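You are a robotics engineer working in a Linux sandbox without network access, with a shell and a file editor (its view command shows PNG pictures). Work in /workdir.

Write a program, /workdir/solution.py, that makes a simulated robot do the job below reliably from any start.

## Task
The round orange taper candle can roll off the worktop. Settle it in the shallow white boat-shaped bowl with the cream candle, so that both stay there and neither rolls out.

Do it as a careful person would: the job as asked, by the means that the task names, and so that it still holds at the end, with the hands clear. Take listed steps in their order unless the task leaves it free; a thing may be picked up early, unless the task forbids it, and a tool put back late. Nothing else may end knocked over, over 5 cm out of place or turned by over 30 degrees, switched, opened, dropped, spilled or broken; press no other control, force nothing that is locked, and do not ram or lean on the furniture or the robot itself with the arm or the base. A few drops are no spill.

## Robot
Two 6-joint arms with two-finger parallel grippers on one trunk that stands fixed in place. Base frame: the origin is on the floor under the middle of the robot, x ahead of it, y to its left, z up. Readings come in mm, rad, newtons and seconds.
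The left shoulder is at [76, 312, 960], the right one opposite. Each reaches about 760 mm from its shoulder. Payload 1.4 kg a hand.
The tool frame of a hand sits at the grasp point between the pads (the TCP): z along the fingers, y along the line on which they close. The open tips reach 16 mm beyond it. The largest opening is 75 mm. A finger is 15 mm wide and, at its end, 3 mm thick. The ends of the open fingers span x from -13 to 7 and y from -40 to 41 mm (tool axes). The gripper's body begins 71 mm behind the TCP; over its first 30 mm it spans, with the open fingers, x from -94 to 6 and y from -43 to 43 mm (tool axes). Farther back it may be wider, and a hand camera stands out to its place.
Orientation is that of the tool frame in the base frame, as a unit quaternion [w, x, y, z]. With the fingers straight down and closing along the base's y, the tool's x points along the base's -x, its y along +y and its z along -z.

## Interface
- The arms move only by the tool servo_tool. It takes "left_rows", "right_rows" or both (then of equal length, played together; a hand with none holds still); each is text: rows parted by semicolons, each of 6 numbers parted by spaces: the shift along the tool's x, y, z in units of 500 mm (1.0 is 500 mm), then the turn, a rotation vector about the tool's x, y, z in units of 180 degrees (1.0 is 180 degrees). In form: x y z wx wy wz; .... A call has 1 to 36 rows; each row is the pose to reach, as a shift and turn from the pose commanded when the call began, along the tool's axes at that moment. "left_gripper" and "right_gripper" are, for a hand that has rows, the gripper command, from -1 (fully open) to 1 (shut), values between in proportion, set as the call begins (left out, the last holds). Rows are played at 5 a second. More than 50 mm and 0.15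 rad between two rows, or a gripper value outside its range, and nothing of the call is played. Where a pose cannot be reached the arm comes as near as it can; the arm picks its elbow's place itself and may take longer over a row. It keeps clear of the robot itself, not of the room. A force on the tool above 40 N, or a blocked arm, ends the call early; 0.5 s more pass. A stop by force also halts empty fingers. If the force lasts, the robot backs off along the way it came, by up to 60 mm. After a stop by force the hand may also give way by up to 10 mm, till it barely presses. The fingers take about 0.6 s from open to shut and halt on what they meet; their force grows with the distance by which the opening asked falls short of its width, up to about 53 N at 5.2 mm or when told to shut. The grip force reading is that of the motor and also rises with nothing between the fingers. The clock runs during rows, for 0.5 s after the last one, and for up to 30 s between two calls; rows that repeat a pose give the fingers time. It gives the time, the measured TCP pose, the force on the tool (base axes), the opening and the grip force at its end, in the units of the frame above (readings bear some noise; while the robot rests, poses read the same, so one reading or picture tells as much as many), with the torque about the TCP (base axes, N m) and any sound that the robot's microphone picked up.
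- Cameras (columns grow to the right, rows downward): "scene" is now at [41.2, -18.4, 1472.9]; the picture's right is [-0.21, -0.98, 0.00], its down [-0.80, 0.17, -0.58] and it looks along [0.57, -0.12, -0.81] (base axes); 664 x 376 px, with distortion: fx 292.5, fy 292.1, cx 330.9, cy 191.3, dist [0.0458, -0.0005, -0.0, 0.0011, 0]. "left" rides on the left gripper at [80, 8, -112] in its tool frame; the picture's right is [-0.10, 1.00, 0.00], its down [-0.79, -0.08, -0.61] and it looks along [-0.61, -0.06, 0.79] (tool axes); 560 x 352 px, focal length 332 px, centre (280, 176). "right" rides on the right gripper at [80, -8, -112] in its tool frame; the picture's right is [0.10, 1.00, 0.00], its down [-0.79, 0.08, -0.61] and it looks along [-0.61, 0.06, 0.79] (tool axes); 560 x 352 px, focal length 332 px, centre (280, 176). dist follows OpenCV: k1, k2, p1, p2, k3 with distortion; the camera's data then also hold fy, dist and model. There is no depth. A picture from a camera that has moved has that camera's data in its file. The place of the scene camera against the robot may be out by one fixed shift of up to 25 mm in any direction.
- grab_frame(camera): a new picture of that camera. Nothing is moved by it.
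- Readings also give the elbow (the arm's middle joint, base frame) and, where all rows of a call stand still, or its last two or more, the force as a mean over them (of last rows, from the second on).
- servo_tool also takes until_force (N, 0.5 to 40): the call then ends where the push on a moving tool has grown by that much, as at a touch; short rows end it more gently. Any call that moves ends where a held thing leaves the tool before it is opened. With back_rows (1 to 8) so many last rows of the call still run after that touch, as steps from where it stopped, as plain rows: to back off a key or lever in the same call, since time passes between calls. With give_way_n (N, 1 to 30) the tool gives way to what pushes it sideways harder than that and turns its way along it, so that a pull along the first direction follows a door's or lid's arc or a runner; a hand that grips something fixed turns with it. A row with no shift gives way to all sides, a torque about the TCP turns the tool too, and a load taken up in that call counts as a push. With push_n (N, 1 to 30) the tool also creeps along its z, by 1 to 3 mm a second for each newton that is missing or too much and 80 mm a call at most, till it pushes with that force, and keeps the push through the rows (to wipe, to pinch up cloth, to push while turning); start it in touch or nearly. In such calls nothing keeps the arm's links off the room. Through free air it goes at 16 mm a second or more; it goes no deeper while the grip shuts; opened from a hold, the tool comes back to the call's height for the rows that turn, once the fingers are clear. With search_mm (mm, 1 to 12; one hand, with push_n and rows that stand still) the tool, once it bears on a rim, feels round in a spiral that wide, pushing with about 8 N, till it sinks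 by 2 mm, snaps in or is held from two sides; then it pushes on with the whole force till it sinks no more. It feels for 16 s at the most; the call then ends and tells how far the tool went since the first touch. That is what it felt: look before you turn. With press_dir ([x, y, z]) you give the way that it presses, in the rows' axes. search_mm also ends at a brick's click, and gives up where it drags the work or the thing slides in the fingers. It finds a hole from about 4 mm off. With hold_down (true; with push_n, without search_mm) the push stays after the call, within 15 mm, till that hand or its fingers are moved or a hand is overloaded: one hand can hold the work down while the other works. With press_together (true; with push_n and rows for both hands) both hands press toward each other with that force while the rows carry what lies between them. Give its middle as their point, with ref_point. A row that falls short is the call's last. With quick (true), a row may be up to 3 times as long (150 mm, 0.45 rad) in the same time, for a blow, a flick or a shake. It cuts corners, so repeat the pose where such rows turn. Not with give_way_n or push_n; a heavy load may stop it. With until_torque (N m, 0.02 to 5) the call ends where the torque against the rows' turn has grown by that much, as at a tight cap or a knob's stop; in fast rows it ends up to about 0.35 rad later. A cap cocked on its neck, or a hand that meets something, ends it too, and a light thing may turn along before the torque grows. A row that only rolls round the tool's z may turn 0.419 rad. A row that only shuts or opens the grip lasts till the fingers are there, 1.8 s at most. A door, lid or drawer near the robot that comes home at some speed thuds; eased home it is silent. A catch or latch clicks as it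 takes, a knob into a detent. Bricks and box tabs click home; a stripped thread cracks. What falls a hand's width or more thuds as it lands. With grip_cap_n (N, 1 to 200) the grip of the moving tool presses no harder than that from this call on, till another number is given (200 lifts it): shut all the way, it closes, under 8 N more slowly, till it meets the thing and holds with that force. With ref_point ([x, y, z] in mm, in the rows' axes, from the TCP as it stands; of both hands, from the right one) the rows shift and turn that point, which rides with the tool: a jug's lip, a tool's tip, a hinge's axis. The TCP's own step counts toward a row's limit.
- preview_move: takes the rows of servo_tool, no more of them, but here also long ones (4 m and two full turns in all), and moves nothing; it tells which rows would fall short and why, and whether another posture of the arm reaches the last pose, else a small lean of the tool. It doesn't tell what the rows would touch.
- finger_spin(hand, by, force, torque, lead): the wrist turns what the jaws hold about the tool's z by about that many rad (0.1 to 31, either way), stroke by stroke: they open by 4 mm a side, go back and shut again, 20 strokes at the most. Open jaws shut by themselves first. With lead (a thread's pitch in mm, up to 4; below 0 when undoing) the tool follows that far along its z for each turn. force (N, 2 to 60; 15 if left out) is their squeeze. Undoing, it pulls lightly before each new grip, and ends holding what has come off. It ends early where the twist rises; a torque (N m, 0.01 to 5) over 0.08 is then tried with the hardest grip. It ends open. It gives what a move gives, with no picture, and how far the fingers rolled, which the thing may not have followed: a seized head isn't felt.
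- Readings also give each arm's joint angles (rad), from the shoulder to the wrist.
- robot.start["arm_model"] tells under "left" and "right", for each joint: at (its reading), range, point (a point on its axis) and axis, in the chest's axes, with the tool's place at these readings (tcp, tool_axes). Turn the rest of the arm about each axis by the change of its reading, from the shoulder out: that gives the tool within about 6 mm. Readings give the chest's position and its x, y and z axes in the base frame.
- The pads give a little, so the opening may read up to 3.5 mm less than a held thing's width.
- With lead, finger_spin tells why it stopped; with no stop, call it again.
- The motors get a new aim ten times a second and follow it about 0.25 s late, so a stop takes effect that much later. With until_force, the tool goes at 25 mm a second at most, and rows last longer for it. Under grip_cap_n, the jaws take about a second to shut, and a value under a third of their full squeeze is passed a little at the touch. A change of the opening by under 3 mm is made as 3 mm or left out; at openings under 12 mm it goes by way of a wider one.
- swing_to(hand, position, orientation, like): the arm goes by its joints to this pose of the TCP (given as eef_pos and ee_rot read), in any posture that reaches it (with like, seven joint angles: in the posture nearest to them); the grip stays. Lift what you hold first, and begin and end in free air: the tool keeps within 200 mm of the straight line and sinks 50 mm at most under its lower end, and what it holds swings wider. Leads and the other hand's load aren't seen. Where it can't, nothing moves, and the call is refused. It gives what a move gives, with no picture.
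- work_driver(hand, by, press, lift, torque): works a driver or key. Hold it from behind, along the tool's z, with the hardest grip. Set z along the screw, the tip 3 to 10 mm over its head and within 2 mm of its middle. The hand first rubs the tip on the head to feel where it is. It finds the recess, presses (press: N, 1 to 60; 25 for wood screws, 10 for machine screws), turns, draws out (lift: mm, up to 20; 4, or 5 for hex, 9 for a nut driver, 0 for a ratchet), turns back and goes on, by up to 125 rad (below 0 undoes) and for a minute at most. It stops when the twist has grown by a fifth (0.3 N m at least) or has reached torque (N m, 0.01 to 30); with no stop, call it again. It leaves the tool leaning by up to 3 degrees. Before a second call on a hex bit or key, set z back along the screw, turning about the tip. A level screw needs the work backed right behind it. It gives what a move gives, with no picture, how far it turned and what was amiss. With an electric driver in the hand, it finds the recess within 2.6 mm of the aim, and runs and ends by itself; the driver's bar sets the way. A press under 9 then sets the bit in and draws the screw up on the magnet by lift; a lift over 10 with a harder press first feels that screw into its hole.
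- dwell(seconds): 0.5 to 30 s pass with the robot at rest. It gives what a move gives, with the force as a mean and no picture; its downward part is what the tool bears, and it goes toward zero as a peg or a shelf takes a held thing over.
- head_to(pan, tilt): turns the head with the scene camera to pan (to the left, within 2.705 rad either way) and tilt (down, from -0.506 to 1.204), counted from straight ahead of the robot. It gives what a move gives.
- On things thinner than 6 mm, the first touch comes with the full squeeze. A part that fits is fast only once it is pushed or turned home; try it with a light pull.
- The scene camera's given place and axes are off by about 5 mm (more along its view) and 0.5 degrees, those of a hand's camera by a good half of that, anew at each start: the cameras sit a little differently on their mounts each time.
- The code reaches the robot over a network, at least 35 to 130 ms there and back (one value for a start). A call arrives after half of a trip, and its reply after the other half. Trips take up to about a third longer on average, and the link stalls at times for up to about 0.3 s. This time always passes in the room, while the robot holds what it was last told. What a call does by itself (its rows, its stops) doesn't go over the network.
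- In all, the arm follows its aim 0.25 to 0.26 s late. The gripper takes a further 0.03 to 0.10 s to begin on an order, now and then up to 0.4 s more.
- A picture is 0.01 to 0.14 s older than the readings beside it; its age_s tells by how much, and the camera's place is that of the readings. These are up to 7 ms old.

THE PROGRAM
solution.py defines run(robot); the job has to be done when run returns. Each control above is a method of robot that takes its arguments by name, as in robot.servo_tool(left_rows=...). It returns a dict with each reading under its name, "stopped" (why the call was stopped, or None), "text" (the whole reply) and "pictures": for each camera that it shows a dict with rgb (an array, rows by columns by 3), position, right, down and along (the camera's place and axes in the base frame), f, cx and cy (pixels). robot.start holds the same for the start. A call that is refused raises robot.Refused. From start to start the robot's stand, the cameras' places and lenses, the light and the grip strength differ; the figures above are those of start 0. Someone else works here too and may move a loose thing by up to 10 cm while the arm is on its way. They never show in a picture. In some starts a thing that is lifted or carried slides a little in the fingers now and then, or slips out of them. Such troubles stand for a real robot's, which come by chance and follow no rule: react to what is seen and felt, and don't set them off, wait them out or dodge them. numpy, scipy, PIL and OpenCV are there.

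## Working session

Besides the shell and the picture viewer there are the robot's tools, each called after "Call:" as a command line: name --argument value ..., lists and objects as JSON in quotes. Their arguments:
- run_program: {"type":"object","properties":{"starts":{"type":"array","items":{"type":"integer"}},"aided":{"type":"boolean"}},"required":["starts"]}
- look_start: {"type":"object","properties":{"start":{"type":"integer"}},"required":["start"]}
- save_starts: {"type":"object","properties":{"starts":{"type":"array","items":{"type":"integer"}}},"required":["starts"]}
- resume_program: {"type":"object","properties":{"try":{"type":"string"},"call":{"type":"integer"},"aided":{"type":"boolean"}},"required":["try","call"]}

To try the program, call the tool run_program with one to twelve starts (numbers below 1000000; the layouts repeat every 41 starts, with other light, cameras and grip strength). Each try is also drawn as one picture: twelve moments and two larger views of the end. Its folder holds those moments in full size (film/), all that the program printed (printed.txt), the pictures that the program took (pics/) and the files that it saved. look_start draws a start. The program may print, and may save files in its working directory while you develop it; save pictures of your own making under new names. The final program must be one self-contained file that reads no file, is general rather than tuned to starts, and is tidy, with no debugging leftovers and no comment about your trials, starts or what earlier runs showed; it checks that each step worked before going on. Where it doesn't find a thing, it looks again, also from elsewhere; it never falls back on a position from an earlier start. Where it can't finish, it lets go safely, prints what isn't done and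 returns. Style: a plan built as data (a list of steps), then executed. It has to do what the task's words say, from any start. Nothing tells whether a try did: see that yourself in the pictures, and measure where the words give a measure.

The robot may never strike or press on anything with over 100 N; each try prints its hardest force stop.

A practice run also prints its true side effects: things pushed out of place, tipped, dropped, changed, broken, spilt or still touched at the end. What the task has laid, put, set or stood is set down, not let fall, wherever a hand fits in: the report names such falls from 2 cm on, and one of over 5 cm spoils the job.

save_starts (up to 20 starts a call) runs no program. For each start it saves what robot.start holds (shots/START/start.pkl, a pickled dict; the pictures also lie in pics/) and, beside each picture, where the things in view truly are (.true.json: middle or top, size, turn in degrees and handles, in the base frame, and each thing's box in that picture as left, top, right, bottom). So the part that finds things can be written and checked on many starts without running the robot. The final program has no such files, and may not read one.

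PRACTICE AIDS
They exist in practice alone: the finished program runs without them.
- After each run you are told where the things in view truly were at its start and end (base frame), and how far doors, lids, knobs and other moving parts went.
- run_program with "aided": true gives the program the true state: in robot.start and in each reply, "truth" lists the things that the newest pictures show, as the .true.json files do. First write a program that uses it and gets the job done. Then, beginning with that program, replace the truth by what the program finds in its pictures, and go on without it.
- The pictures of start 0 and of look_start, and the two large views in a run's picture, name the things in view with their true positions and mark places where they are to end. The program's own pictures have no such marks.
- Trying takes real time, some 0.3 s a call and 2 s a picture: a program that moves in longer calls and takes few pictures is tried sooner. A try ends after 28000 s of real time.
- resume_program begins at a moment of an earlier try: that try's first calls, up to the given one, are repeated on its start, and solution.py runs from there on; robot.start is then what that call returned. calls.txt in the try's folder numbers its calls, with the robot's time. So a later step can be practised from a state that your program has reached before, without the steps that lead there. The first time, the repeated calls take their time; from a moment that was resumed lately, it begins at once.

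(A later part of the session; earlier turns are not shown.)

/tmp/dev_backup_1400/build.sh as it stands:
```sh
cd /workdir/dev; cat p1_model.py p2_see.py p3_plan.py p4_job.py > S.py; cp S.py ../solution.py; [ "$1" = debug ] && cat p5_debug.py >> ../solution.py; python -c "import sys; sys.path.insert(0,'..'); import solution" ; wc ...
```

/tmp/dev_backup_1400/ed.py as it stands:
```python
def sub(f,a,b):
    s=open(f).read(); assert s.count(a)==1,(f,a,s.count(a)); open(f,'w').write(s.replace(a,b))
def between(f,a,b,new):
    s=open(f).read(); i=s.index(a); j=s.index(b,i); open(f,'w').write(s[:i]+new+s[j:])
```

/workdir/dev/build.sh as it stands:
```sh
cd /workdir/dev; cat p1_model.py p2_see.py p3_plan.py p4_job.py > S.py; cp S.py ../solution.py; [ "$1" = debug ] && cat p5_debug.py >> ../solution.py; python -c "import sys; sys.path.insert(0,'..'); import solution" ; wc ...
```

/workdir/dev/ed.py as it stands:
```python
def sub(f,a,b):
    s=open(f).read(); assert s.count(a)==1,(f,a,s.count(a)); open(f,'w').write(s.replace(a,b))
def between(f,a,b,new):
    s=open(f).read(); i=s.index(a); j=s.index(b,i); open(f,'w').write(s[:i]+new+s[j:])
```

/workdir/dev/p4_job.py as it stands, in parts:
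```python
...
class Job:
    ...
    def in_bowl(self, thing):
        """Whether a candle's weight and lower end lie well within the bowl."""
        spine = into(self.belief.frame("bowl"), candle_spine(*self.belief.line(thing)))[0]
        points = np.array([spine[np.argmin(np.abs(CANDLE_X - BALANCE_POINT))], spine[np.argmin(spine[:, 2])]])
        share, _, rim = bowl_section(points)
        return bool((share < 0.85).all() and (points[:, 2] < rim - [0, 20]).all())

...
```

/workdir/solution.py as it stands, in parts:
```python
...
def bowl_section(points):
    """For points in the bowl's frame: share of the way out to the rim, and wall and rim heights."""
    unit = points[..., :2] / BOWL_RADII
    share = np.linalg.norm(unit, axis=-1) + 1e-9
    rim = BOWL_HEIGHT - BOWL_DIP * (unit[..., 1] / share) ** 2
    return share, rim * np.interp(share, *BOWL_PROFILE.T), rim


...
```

```bash
cd /workdir/dev; PYTHONPATH=. python - <<'P'
from ed import sub
sub('p4_job.py','''        """Whether a candle's weight and lower end lie well within the bowl."""''','''        """Whether a candle's weight lies well within the bowl, and its lower end well under the rim."""''')
sub('p4_job.py','''        share, _, rim = bowl_section(points)
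        return bool((share < 0.85).all() and (points[:, 2] < rim - [0, 20]).all())''','''        share, wall, rim = bowl_section(points)
        return bool((share < [0.85, 1]).all() and (points[:, 2] < rim - [0, 20]).all() and points[0, 2] > wall[0])''')
P
sh build.sh debug; grep -n -A7 "def in_bowl(self" ../solution.py
```

```text
1461 S.py
1221:    def in_bowl(self, thing):
1222-        """Whether a candle's weight lies well within the bowl, and its lower end well under the rim."""
1223-        spine = into(self.belief.frame("bowl"), candle_spine(*self.belief.line(thing)))[0]
1224-        points = np.array([spine[np.argmin(np.abs(CANDLE_X - BALANCE_POINT))], spine[np.argmin(spine[:, 2])]])
1225-        share, wall, rim = bowl_section(points)
1226-        return bool((share < [0.85, 1]).all() and (points[:, 2] < rim - [0, 20]).all() and points[0, 2] > wall[0])
1227-
1228-    # Steps
```

Call:
run_program --starts '[410,412,416,422,428,434,437,442,443,446,447,450]'

```text
start 410: the program ran to its end; ended at 189 s after 80 calls; force stops 0; side effects: none; picture: runs/018_start410/film.png
truly, at the start (base frame, mm): taper candle middle [425.0, 149.0, 929.0], turned -90.0 degrees; boat-shaped fruit bowl middle [585.0, -108.0, 967.0], turned -128.0 degrees; taper candle middle [534.0, -130.0, 986.0], turned -85.0 degrees
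truly, at the end (base frame, mm): taper candle middle [611.0, -107.0, 974.0], turned -39.0 degrees; boat-shaped fruit bowl middle [585.0, -108.0, 967.0], turned -128.0 degrees; taper candle middle [534.0, -130.0, 986.0], turned -84.0 degrees
truly, parts that move: compact oven door turns from 0 (shut) to 105 (open) degrees: 0 at the start, 0 to 0 on the way, 0 at the end
Done: both candles lie at rest in the bowl.

start 412: the program ran to its end; ended at 206 s after 87 calls; force stops 0; side effects: none; picture: runs/018_start412/film.png
truly, at the start (base frame, mm): taper candle middle [525.0, 49.0, 929.0], turned -90.0 degrees; boat-shaped fruit bowl middle [685.0, -208.0, 967.0], turned -128.0 degrees; taper candle middle [634.0, -230.0, 986.0], turned -85.0 degrees
truly, at the end (base frame, mm): taper candle middle [710.0, -197.0, 979.0], turned -48.0 degrees; boat-shaped fruit bowl middle [685.0, -208.0, 967.0], turned -128.0 degrees; taper candle middle [634.0, -230.0, 986.0], turned -85.0 degrees
Done: both candles lie at rest in the bowl.

start 416: the program ran to its end; ended at 120 s after 45 calls; force stops 0; side effects: none; picture: runs/018_start416/film.png
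truly, at the start (base frame, mm): taper candle middle [425.0, 149.0, 929.0], turned -90.0 degrees; boat-shaped fruit bowl middle [585.0, -108.0, 967.0], turned -128.0 degrees; taper candle middle [534.0, -130.0, 986.0], turned -85.0 degrees; right oven door middle [355.0, -631.0, 823.0], turned to 0.0 degrees (shut 0.0, open 105.0)
truly, at the end (base frame, mm): taper candle middle [607.0, -116.0, 972.0], turned -31.0 degrees; boat-shaped fruit bowl middle [585.0, -108.0, 967.0], turned -128.0 degrees; taper candle middle [534.0, -130.0, 986.0], turned -83.0 degrees
truly, parts that move: right oven door turns from 0 (shut) to 105 (open) degrees: 0 at the start, 0 to 0 on the way, 0 at the end; compact oven door turns from 0 (shut) to 105 (open) degrees: 0 at the start, 0 to 0 on the way, 0 at the end
Done: both candles lie at rest in the bowl.

start 422: the program ran to its end; ended at 113 s after 47 calls; force stops 0; side effects: none; picture: runs/018_start422/film.png
truly, at the start (base frame, mm): taper candle middle [425.0, 149.0, 929.0], turned -90.0 degrees; boat-shaped fruit bowl middle [585.0, -108.0, 967.0], turned -128.0 degrees; taper candle middle [534.0, -130.0, 986.0], turned -85.0 degrees; right oven door middle [355.0, -631.0, 823.0], turned to 0.0 degrees (shut 0.0, open 105.0)
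truly, at the end (base frame, mm): taper candle middle [607.0, -117.0, 972.0], turned -37.0 degrees; boat-shaped fruit bowl middle [585.0, -108.0, 967.0], turned -128.0 degrees; taper candle middle [534.0, -130.0, 986.0], turned -84.0 degrees
truly, parts that move: right oven door turns from 0 (shut) to 105 (open) degrees: 0 at the start, 0 to 0 on the way, 0 at the end
Done: both candles lie at rest in the bowl.

start 428: the program ran to its end; ended at 113 s after 46 calls; force stops 0; side effects: none; picture: runs/018_start428/film.png
truly, at the start (base frame, mm): taper candle middle [525.0, 49.0, 929.0], turned -90.0 degrees; boat-shaped fruit bowl middle [685.0, -208.0, 967.0], turned -128.0 degrees; taper candle middle [634.0, -230.0, 986.0], turned -85.0 degrees
truly, at the end (base frame, mm): taper candle middle [711.0, -208.0, 973.0], turned -47.0 degrees; boat-shaped fruit bowl middle [685.0, -207.0, 967.0], turned -129.0 degrees; taper candle middle [633.0, -228.0, 986.0], turned -82.0 degrees
truly, parts that move: compact oven door turns from 0 (shut) to 105 (open) degrees: 0 at the start, 0 to 0 on the way, 0 at the end
Done: both candles lie at rest in the bowl.

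start 434: the program ran to its end; ended at 115 s after 46 calls; force stops 0; side effects: none; picture: runs/018_start434/film.png
truly, at the start (base frame, mm): taper candle middle [525.0, 49.0, 929.0], turned -90.0 degrees; boat-shaped fruit bowl middle [685.0, -208.0, 967.0], turned -128.0 degrees; taper candle middle [634.0, -230.0, 986.0], turned -85.0 degrees
truly, at the end (base frame, mm): taper candle middle [709.0, -212.0, 972.0], turned -31.0 degrees; boat-shaped fruit bowl middle [685.0, -208.0, 967.0], turned -128.0 degrees; taper candle middle [634.0, -229.0, 986.0], turned -84.0 degrees
Done: both candles lie at rest in the bowl.

start 437: the program ran to its end; ended at 209 s after 86 calls; force stops 0; side effects: none; picture: runs/018_start437/film.png
truly, at the start (base frame, mm): taper candle middle [525.0, 99.0, 929.0], turned -90.0 degrees; boat-shaped fruit bowl middle [685.0, -158.0, 967.0], turned -128.0 degrees; taper candle middle [634.0, -180.0, 986.0], turned -85.0 degrees; right oven door middle [455.0, -681.0, 823.0], turned to 0.0 degrees (shut 0.0, open 105.0)
truly, at the end (base frame, mm): taper candle middle [709.0, -161.0, 973.0], turned -30.0 degrees; boat-shaped fruit bowl middle [685.0, -157.0, 967.0], turned -129.0 degrees; taper candle middle [634.0, -178.0, 986.0], turned -86.0 degrees
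truly, parts that move: right oven door turns from 0 (shut) to 105 (open) degrees: 0 at the start, 0 to 0 on the way, 0 at the end; compact oven door turns from 0 (shut) to 105 (open) degrees: 0 at the start, 0 to 0 on the way, 0 at the end
Done: both candles lie at rest in the bowl.

start 442: the program ran to its end; ended at 125 s after 48 calls; force stops 0; side effects: none; picture: runs/018_start442/film.png
truly, at the start (base frame, mm): taper candle middle [525.0, 49.0, 929.0], turned -90.0 degrees; boat-shaped fruit bowl middle [685.0, -208.0, 967.0], turned -128.0 degrees; taper candle middle [634.0, -230.0, 986.0], turned -85.0 degrees
truly, at the end (base frame, mm): taper candle middle [711.0, -208.0, 973.0], turned -48.0 degrees; boat-shaped fruit bowl middle [685.0, -208.0, 967.0], turned -128.0 degrees; taper candle middle [634.0, -230.0, 986.0], turned -84.0 degrees
Done: both candles lie at rest in the bowl.

start 443: the program ran to its end; ended at 200 s after 80 calls; force stops 0; side effects: none; picture: runs/018_start443/film.png
truly, at the start (base frame, mm): taper candle middle [525.0, 99.0, 929.0], turned -90.0 degrees; boat-shaped fruit bowl middle [685.0, -158.0, 967.0], turned -128.0 degrees; taper candle middle [634.0, -180.0, 986.0], turned -85.0 degrees; right oven door middle [455.0, -681.0, 823.0], turned to 0.0 degrees (shut 0.0, open 105.0)
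truly, at the end (base frame, mm): taper candle middle [709.0, -162.0, 973.0], turned -40.0 degrees; boat-shaped fruit bowl middle [685.0, -156.0, 967.0], turned -130.0 degrees; taper candle middle [634.0, -177.0, 986.0], turned -86.0 degrees; compact oven door middle [455.0, -680.0, 1370.0], turned to 0.0 degrees (shut 0.0, open 105.0)
truly, parts that move: right oven door turns from 0 (shut) to 105 (open) degrees: 0 at the start, 0 to 0 on the way, 0 at the end; compact oven door turns from 0 (shut) to 105 (open) degrees: 0 at the start, 0 to 0 on the way, 0 at the end
Done: both candles lie at rest in the bowl.

start 446: the program ran to its end; ended at 117 s after 46 calls; force stops 0; side effects: none; picture: runs/018_start446/film.png
truly, at the start (base frame, mm): taper candle middle [525.0, 49.0, 929.0], turned -90.0 degrees; boat-shaped fruit bowl middle [685.0, -208.0, 967.0], turned -128.0 degrees; taper candle middle [634.0, -230.0, 986.0], turned -85.0 degrees
truly, at the end (base frame, mm): taper candle middle [711.0, -209.0, 973.0], turned -44.0 degrees; boat-shaped fruit bowl middle [685.0, -207.0, 967.0], turned -129.0 degrees; taper candle middle [634.0, -227.0, 986.0], turned -82.0 degrees
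Done: both candles lie at rest in the bowl.

start 447: the program ran to its end; ended at 117 s after 46 calls; force stops 0; side effects: none; picture: runs/018_start447/film.png
truly, at the start (base frame, mm): taper candle middle [475.0, 99.0, 929.0], turned -90.0 degrees; boat-shaped fruit bowl middle [635.0, -158.0, 967.0], turned -128.0 degrees; taper candle middle [584.0, -180.0, 986.0], turned -85.0 degrees; right oven door middle [405.0, -681.0, 823.0], turned to 0.0 degrees (shut 0.0, open 105.0)
truly, at the end (base frame, mm): taper candle middle [657.0, -166.0, 972.0], turned -34.0 degrees; boat-shaped fruit bowl middle [635.0, -158.0, 967.0], turned -128.0 degrees; taper candle middle [584.0, -180.0, 986.0], turned -85.0 degrees
truly, parts that move: right oven door turns from 0 (shut) to 105 (open) degrees: 0 at the start, 0 to 0 on the way, 0 at the end
Done: both candles lie at rest in the bowl.

start 450: the program ran to its end; ended at 122 s after 49 calls; force stops 0; side effects: none; picture: runs/018_start450/film.png
truly, at the start (base frame, mm): taper candle middle [475.0, 99.0, 929.0], turned -90.0 degrees; boat-shaped fruit bowl middle [635.0, -158.0, 967.0], turned -128.0 degrees; taper candle middle [584.0, -180.0, 986.0], turned -85.0 degrees; right oven door middle [405.0, -681.0, 823.0], turned to 0.0 degrees (shut 0.0, open 105.0)
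truly, at the end (base frame, mm): taper candle middle [656.0, -168.0, 972.0], turned -32.0 degrees; boat-shaped fruit bowl middle [635.0, -158.0, 967.0], turned -128.0 degrees; taper candle middle [584.0, -180.0, 986.0], turned -85.0 degrees; compact oven door middle [405.0, -680.0, 1370.0], turned to 0.0 degrees (shut 0.0, open 105.0)
truly, parts that move: right oven door turns from 0 (shut) to 105 (open) degrees: 0 at the start, 0 to 0 on the way, 0 at the end; compact oven door turns from 0 (shut) to 105 (open) degrees: 0 at the start, 0 to 0 on the way, 0 at the end
Done: both candles lie at rest in the bowl.
```

View /workdir/runs/018_start412/film.png

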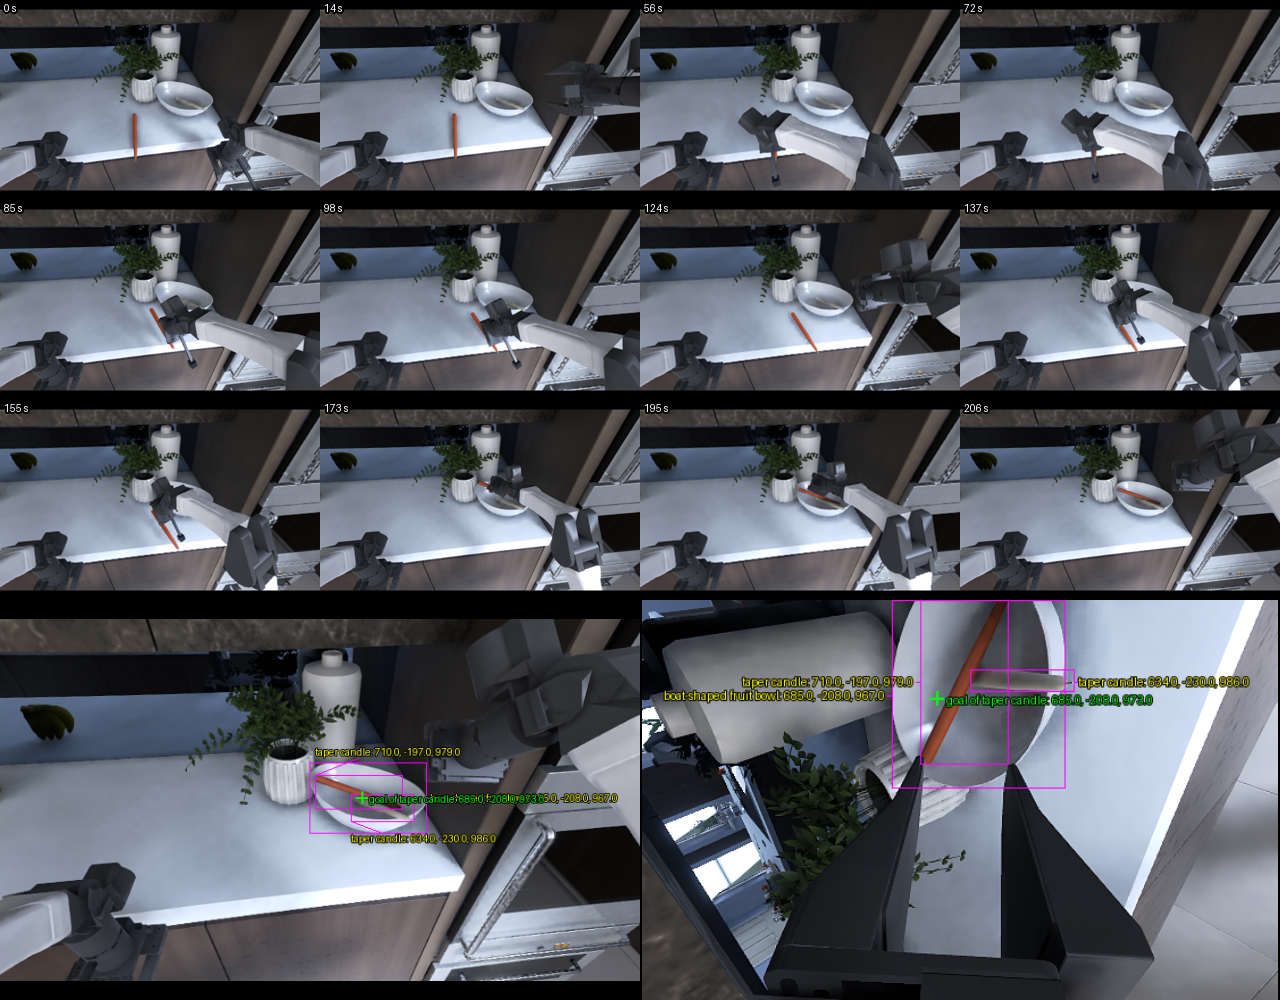

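```bash
cd /workdir; tail -7 runs/018_start412/dbg.txt | cut -c1-220; cd dev && sh build.sh && cd .. && cmp solution.py dev/S.py && awk 'length>120{print FNR": "length}' solution.py; grep -c -i -E "debug|pickle|truth" solution.py; md5sum solution.py
```

```text
survey
   #31 scene t=201 bo:75/0.93 ca:64/0.94 cr:42/0.93 wo:48/0.98 h [928.7] bowl [ 677.2 -210.9   52.2] cand [ 705.9 -201.6  979.6 -112.   -13.8] inbowl [  25.   -17.    50.8 -164.2  -13.8]  
   #32 right t=201 bo:51/0.92 ca:52/1.00 cr:46/0.83 wo:22/1.00 h [928.8] bowl [ 678.4 -211.    52.1] cand [ 702.4 -200.9  982.7 -113.3  -12.8] inbowl [  22.8  -12.8   53.9 -165.5  -12.8]  
stays_at_rest
   #33 scene t=206 bo:76/0.93 ca:64/0.95 cr:42/0.95 wo:48/0.98 h [928.9] bowl [ 678.3 -211.    52.1] cand [ 702.6 -200.9  982.8 -113.3  -12.8] inbowl [  22.9  -13.    53.9 -165.4  -12.8]  
   #34 right t=206 bo:51/0.94 ca:52/1.00 cr:46/0.89 wo:23/1.00 h [929.] bowl [ 678.2 -210.9   52. ] cand [ 702.  -200.9  983.1 -113.5  -12.7] inbowl [  22.6  -12.6   54.1 -165.5  -12.7]  
Done: both candles lie at rest in the bowl.
1461 S.py
0
f2e06aaee4c8c4b208b36f95fdc60ebe  solution.py
```

Call:
run_program --starts '[492,494,495,499,501,503,507,512,520,522,526,531]'

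```text
start 492: the program ran to its end; ended at 208 s after 88 calls; force stops 0; side effects: none; picture: runs/019_start492/film.png
truly, at the start (base frame, mm): taper candle middle [425.0, 149.0, 929.0], turned -90.0 degrees; boat-shaped fruit bowl middle [585.0, -108.0, 967.0], turned -128.0 degrees; taper candle middle [534.0, -130.0, 986.0], turned -85.0 degrees; potted fern middle [679.0, 129.0, 1096.0], turned -90.0 degrees
truly, at the end (base frame, mm): taper candle middle [608.0, -114.0, 972.0], turned -29.0 degrees; boat-shaped fruit bowl middle [585.0, -108.0, 967.0], turned -128.0 degrees; taper candle middle [534.0, -130.0, 986.0], turned -84.0 degrees
truly, parts that move: compact oven door turns from 0 (shut) to 105 (open) degrees: 0 at the start, 0 to 0 on the way, 0 at the end
Done: both candles lie at rest in the bowl.

start 494: the program ran to its end; ended at 207 s after 86 calls; force stops 0; side effects: none; picture: runs/019_start494/film.png
truly, at the start (base frame, mm): taper candle middle [525.0, 49.0, 929.0], turned -90.0 degrees; boat-shaped fruit bowl middle [685.0, -208.0, 967.0], turned -128.0 degrees; taper candle middle [634.0, -230.0, 986.0], turned -85.0 degrees
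truly, at the end (base frame, mm): taper candle middle [703.0, -223.0, 972.0], turned -29.0 degrees; boat-shaped fruit bowl middle [685.0, -208.0, 967.0], turned -128.0 degrees; taper candle middle [634.0, -230.0, 986.0], turned -82.0 degrees
Done: both candles lie at rest in the bowl.

start 495: the program ran to its end; ended at 116 s after 49 calls; force stops 0; side effects: none; picture: runs/019_start495/film.png
truly, at the start (base frame, mm): taper candle middle [425.0, 149.0, 929.0], turned -90.0 degrees; boat-shaped fruit bowl middle [585.0, -108.0, 967.0], turned -128.0 degrees; taper candle middle [534.0, -130.0, 986.0], turned -85.0 degrees; right oven door middle [355.0, -631.0, 823.0], turned to 0.0 degrees (shut 0.0, open 105.0)
truly, at the end (base frame, mm): taper candle middle [593.0, -141.0, 978.0], turned -31.0 degrees; boat-shaped fruit bowl middle [585.0, -108.0, 967.0], turned -128.0 degrees; taper candle middle [534.0, -130.0, 986.0], turned -82.0 degrees
truly, parts that move: right oven door turns from 0 (shut) to 105 (open) degrees: 0 at the start, 0 to 0 on the way, 0 at the end
Done: both candles lie at rest in the bowl.

start 499: the program ran to its end; ended at 116 s after 45 calls; force stops 0; side effects: none; picture: runs/019_start499/film.png
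truly, at the start (base frame, mm): taper candle middle [475.0, 49.0, 929.0], turned -90.0 degrees; boat-shaped fruit bowl middle [635.0, -208.0, 967.0], turned -128.0 degrees; taper candle middle [584.0, -230.0, 986.0], turned -85.0 degrees; right oven door middle [405.0, -731.0, 823.0], turned to 0.0 degrees (shut 0.0, open 105.0)
truly, at the end (base frame, mm): taper candle middle [658.0, -213.0, 972.0], turned -33.0 degrees; boat-shaped fruit bowl middle [635.0, -208.0, 967.0], turned -128.0 degrees; taper candle middle [584.0, -230.0, 986.0], turned -83.0 degrees
truly, parts that move: right oven door turns from 0 (shut) to 105 (open) degrees: 0 at the start, 0 to 0 on the way, 0 at the end
Done: both candles lie at rest in the bowl.

start 501: the program ran to its end; ended at 116 s after 44 calls; force stops 0; side effects: none; picture: runs/019_start501/film.png
truly, at the start (base frame, mm): taper candle middle [425.0, 149.0, 929.0], turned -90.0 degrees; boat-shaped fruit bowl middle [585.0, -108.0, 967.0], turned -128.0 degrees; taper candle middle [534.0, -130.0, 986.0], turned -85.0 degrees; right oven door middle [355.0, -631.0, 823.0], turned to 0.0 degrees (shut 0.0, open 105.0); potted fern middle [679.0, 129.0, 1096.0], turned -90.0 degrees
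truly, at the end (base frame, mm): taper candle middle [608.0, -115.0, 972.0], turned -37.0 degrees; boat-shaped fruit bowl middle [585.0, -107.0, 967.0], turned -129.0 degrees; taper candle middle [534.0, -129.0, 986.0], turned -85.0 degrees; potted fern middle [679.0, 129.0, 1096.0], turned -90.0 degrees
truly, parts that move: right oven door turns from 0 (shut) to 105 (open) degrees: 0 at the start, 0 to 0 on the way, 0 at the end
Done: both candles lie at rest in the bowl.

start 503: the program ran to its end; ended at 205 s after 83 calls; force stops 0; side effects: none; picture: runs/019_start503/film.png
truly, at the start (base frame, mm): taper candle middle [525.0, 99.0, 929.0], turned -90.0 degrees; boat-shaped fruit bowl middle [685.0, -158.0, 967.0], turned -128.0 degrees; taper candle middle [634.0, -180.0, 986.0], turned -85.0 degrees; right oven door middle [455.0, -681.0, 823.0], turned to 0.0 degrees (shut 0.0, open 105.0)
truly, at the end (base frame, mm): taper candle middle [710.0, -158.0, 973.0], turned -33.0 degrees; boat-shaped fruit bowl middle [685.0, -158.0, 967.0], turned -128.0 degrees; taper candle middle [634.0, -180.0, 986.0], turned -84.0 degrees
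truly, parts that move: right oven door turns from 0 (shut) to 105 (open) degrees: 0 at the start, 0 to 0 on the way, 0 at the end
Done: both candles lie at rest in the bowl.

start 507: the program ran to its end; ended at 112 s after 44 calls; force stops 0; side effects: none; picture: runs/019_start507/film.png
truly, at the start (base frame, mm): taper candle middle [475.0, 49.0, 929.0], turned -90.0 degrees; boat-shaped fruit bowl middle [635.0, -208.0, 967.0], turned -128.0 degrees; taper candle middle [584.0, -230.0, 986.0], turned -85.0 degrees; right oven door middle [405.0, -731.0, 823.0], turned to 0.0 degrees (shut 0.0, open 105.0)
truly, at the end (base frame, mm): taper candle middle [659.0, -213.0, 973.0], turned -37.0 degrees; boat-shaped fruit bowl middle [635.0, -208.0, 967.0], turned -128.0 degrees; taper candle middle [584.0, -230.0, 986.0], turned -85.0 degrees
truly, parts that move: right oven door turns from 0 (shut) to 105 (open) degrees: 0 at the start, 0 to 0 on the way, 0 at the end
Done: both candles lie at rest in the bowl.

start 512: the program ran to its end; ended at 122 s after 50 calls; force stops 0; side effects: none; picture: runs/019_start512/film.png
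truly, at the start (base frame, mm): taper candle middle [475.0, 99.0, 929.0], turned -90.0 degrees; boat-shaped fruit bowl middle [635.0, -158.0, 967.0], turned -128.0 degrees; taper candle middle [584.0, -180.0, 986.0], turned -85.0 degrees; right oven door middle [405.0, -681.0, 823.0], turned to 0.0 degrees (shut 0.0, open 105.0)
truly, at the end (base frame, mm): taper candle middle [658.0, -165.0, 972.0], turned -33.0 degrees; boat-shaped fruit bowl middle [635.0, -158.0, 967.0], turned -128.0 degrees; taper candle middle [584.0, -180.0, 986.0], turned -85.0 degrees
truly, parts that move: right oven door turns from 0 (shut) to 105 (open) degrees: 0 at the start, 0 to 0 on the way, 0 at the end
Done: both candles lie at rest in the bowl.

start 520: the program ran to its end; ended at 198 s after 79 calls; force stops 0; side effects: none; picture: runs/019_start520/film.png
truly, at the start (base frame, mm): taper candle middle [525.0, 99.0, 929.0], turned -90.0 degrees; boat-shaped fruit bowl middle [685.0, -158.0, 967.0], turned -128.0 degrees; taper candle middle [634.0, -180.0, 986.0], turned -85.0 degrees; right oven door middle [455.0, -681.0, 823.0], turned to 0.0 degrees (shut 0.0, open 105.0)
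truly, at the end (base frame, mm): taper candle middle [710.0, -156.0, 973.0], turned -54.0 degrees; boat-shaped fruit bowl middle [685.0, -158.0, 967.0], turned -128.0 degrees; taper candle middle [633.0, -180.0, 986.0], turned -82.0 degrees; compact oven door middle [455.0, -680.0, 1370.0], turned to 0.0 degrees (shut 0.0, open 105.0)
truly, parts that move: right oven door turns from 0 (shut) to 105 (open) degrees: 0 at the start, 0 to 0 on the way, 0 at the end; compact oven door turns from 0 (shut) to 105 (open) degrees: 0 at the start, 0 to 0 on the way, 0 at the end
Done: both candles lie at rest in the bowl.

start 522: the program ran to its end; ended at 119 s after 51 calls; force stops 0; side effects: none; picture: runs/019_start522/film.png
truly, at the start (base frame, mm): taper candle middle [525.0, 49.0, 929.0], turned -90.0 degrees; boat-shaped fruit bowl middle [685.0, -208.0, 967.0], turned -128.0 degrees; taper candle middle [634.0, -230.0, 986.0], turned -85.0 degrees
truly, at the end (base frame, mm): taper candle middle [709.0, -212.0, 972.0], turned -33.0 degrees; boat-shaped fruit bowl middle [685.0, -207.0, 967.0], turned -129.0 degrees; taper candle middle [634.0, -228.0, 986.0], turned -86.0 degrees
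truly, parts that move: compact oven door turns from 0 (shut) to 105 (open) degrees: 0 at the start, 0 to 0 on the way, 0 at the end
Done: both candles lie at rest in the bowl.

start 526: the program ran to its end; ended at 118 s after 46 calls; force stops 0; side effects: none; picture: runs/019_start526/film.png
truly, at the start (base frame, mm): taper candle middle [475.0, 99.0, 929.0], turned -90.0 degrees; boat-shaped fruit bowl middle [635.0, -158.0, 967.0], turned -128.0 degrees; taper candle middle [584.0, -180.0, 986.0], turned -85.0 degrees; right oven door middle [405.0, -681.0, 823.0], turned to 0.0 degrees (shut 0.0, open 105.0)
truly, at the end (base frame, mm): taper candle middle [656.0, -167.0, 972.0], turned -33.0 degrees; boat-shaped fruit bowl middle [635.0, -158.0, 967.0], turned -128.0 degrees; taper candle middle [584.0, -180.0, 986.0], turned -85.0 degrees
truly, parts that move: right oven door turns from 0 (shut) to 105 (open) degrees: 0 at the start, 0 to 0 on the way, 0 at the end
Done: both candles lie at rest in the bowl.

start 531: the program ran to its end; ended at 210 s after 90 calls; force stops 0; side effects: none; picture: runs/019_start531/film.png
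truly, at the start (base frame, mm): taper candle middle [525.0, 99.0, 929.0], turned -90.0 degrees; boat-shaped fruit bowl middle [685.0, -158.0, 967.0], turned -128.0 degrees; taper candle middle [634.0, -180.0, 986.0], turned -85.0 degrees; right oven door middle [455.0, -681.0, 823.0], turned to 0.0 degrees (shut 0.0, open 105.0)
truly, at the end (base frame, mm): taper candle middle [712.0, -156.0, 974.0], turned -174.0 degrees; boat-shaped fruit bowl middle [685.0, -158.0, 967.0], turned -128.0 degrees; taper candle middle [634.0, -180.0, 986.0], turned -84.0 degrees; compact oven door middle [455.0, -680.0, 1370.0], turned to 0.0 degrees (shut 0.0, open 105.0)
truly, parts that move: right oven door turns from 0 (shut) to 105 (open) degrees: 0 at the start, 0 to 0 on the way, 0 at the end; compact oven door turns from 0 (shut) to 105 (open) degrees: 0 at the start, 0 to 0 on the way, 0 at the end
Done: both candles lie at rest in the bowl.
```

```bash
cd /workdir; python - <<'P'
from PIL import Image, ImageDraw
import glob
runs=sorted(glob.glob('runs/019_*'))
W=Image.new('RGB',(420*4,264*3))
for k,r in enumerate(runs):
    im=Image.open(sorted(glob.glob(r+'/pics/*_right.png'))[-1]).convert('RGB').resize((420,264))
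    ImageDraw.Draw(im).text((4,250),r[-3:],fill='yellow'); W.paste(im,((k%4)*420,(k//4)*264))
W.save('/tmp/ends.png')
P
md5sum solution.py runs/019_start495/solution.py; cat runs/019_*/printed.txt | sort | uniq -c
```

```text
f2e06aaee4c8c4b208b36f95fdc60ebe  solution.py
f2e06aaee4c8c4b208b36f95fdc60ebe  runs/019_start495/solution.py
     12 Done: both candles lie at rest in the bowl.
```

View /tmp/ends.png

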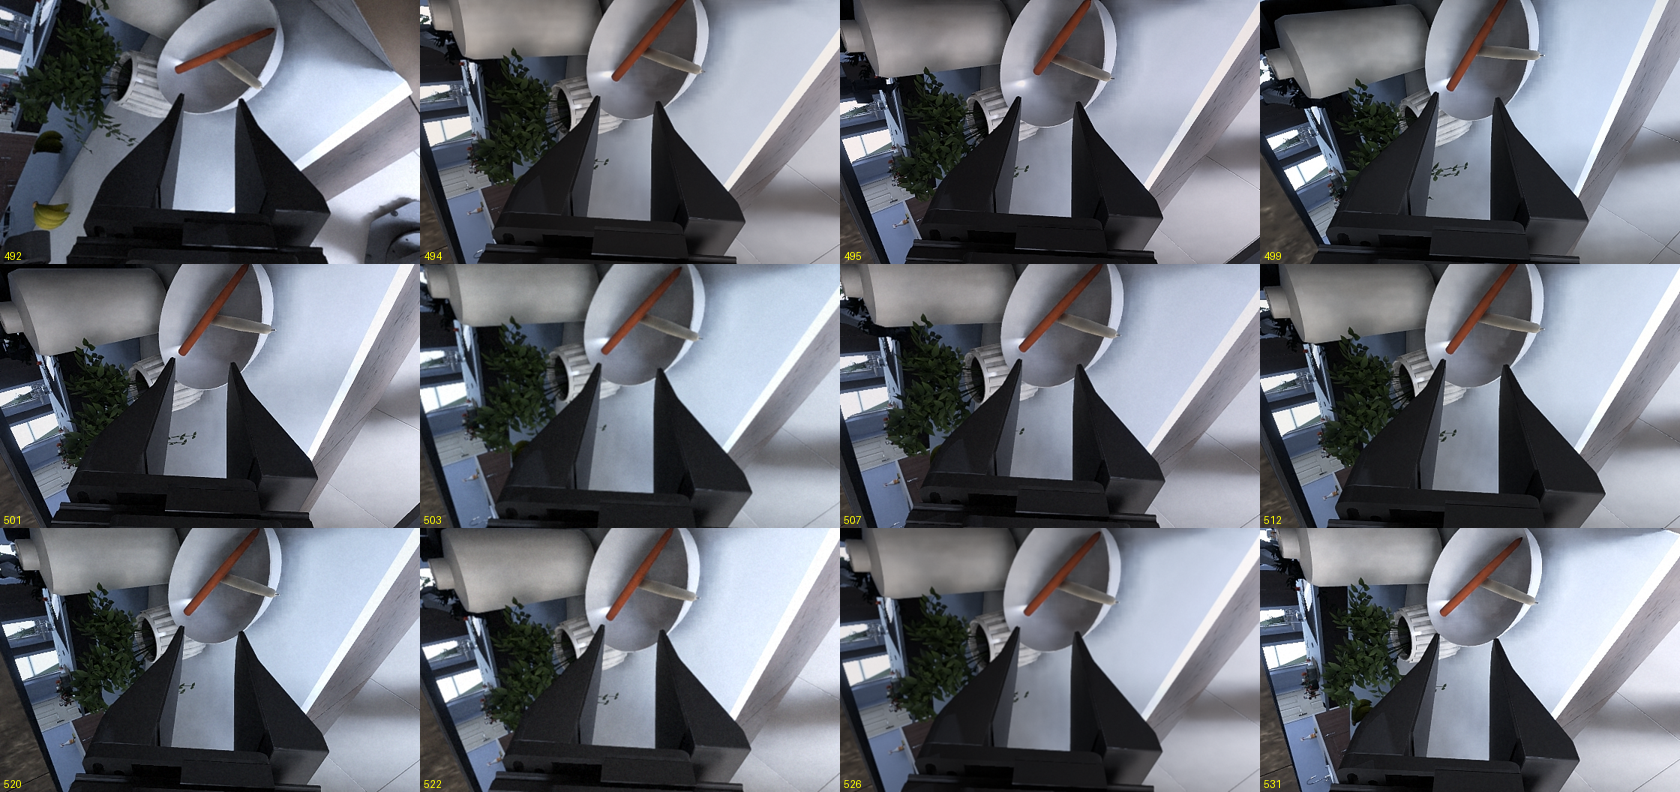

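View /workdir/runs/019_start495/film.png

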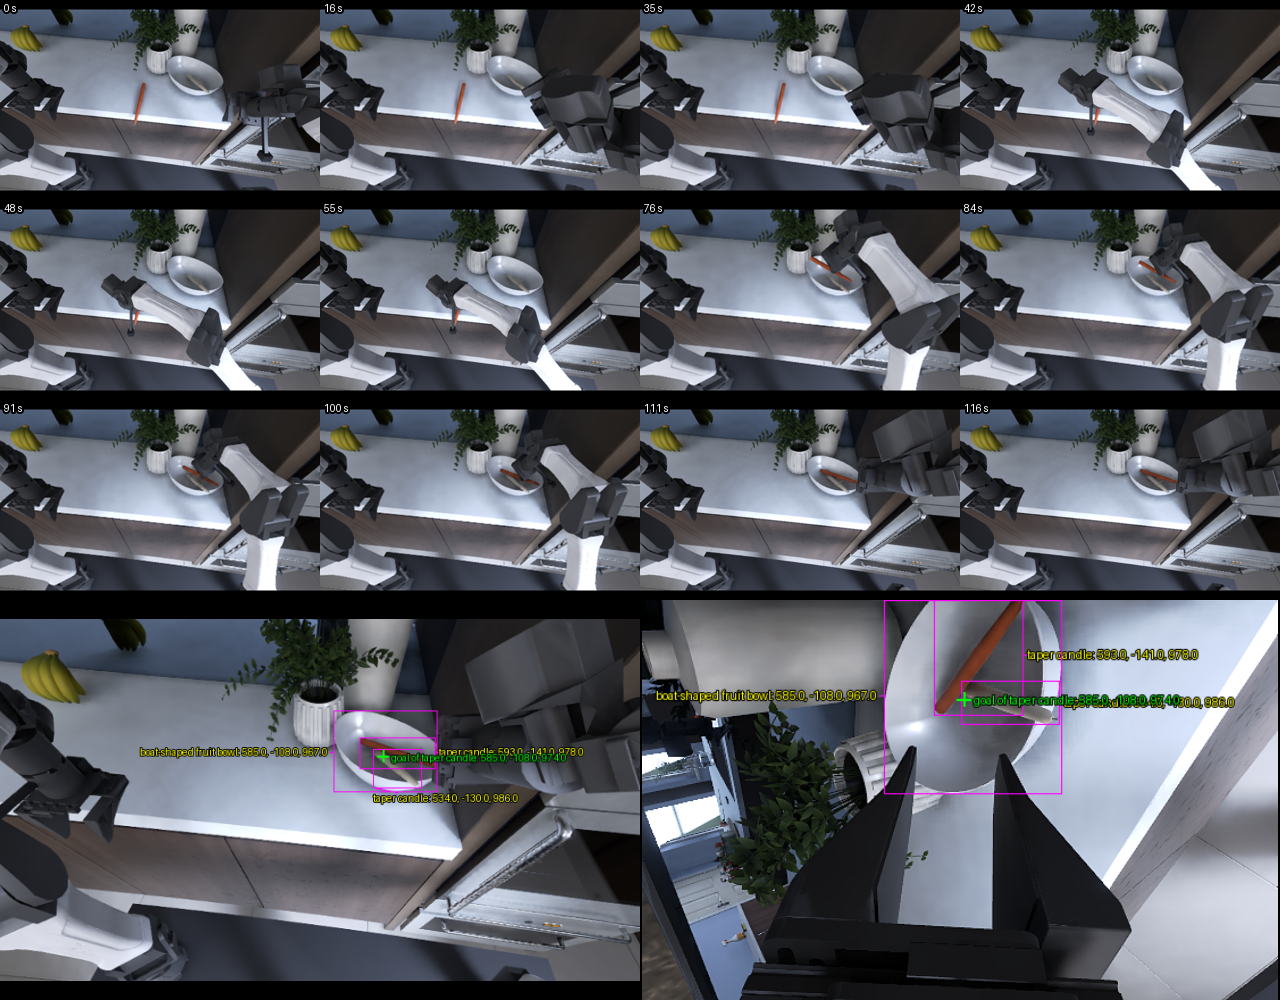

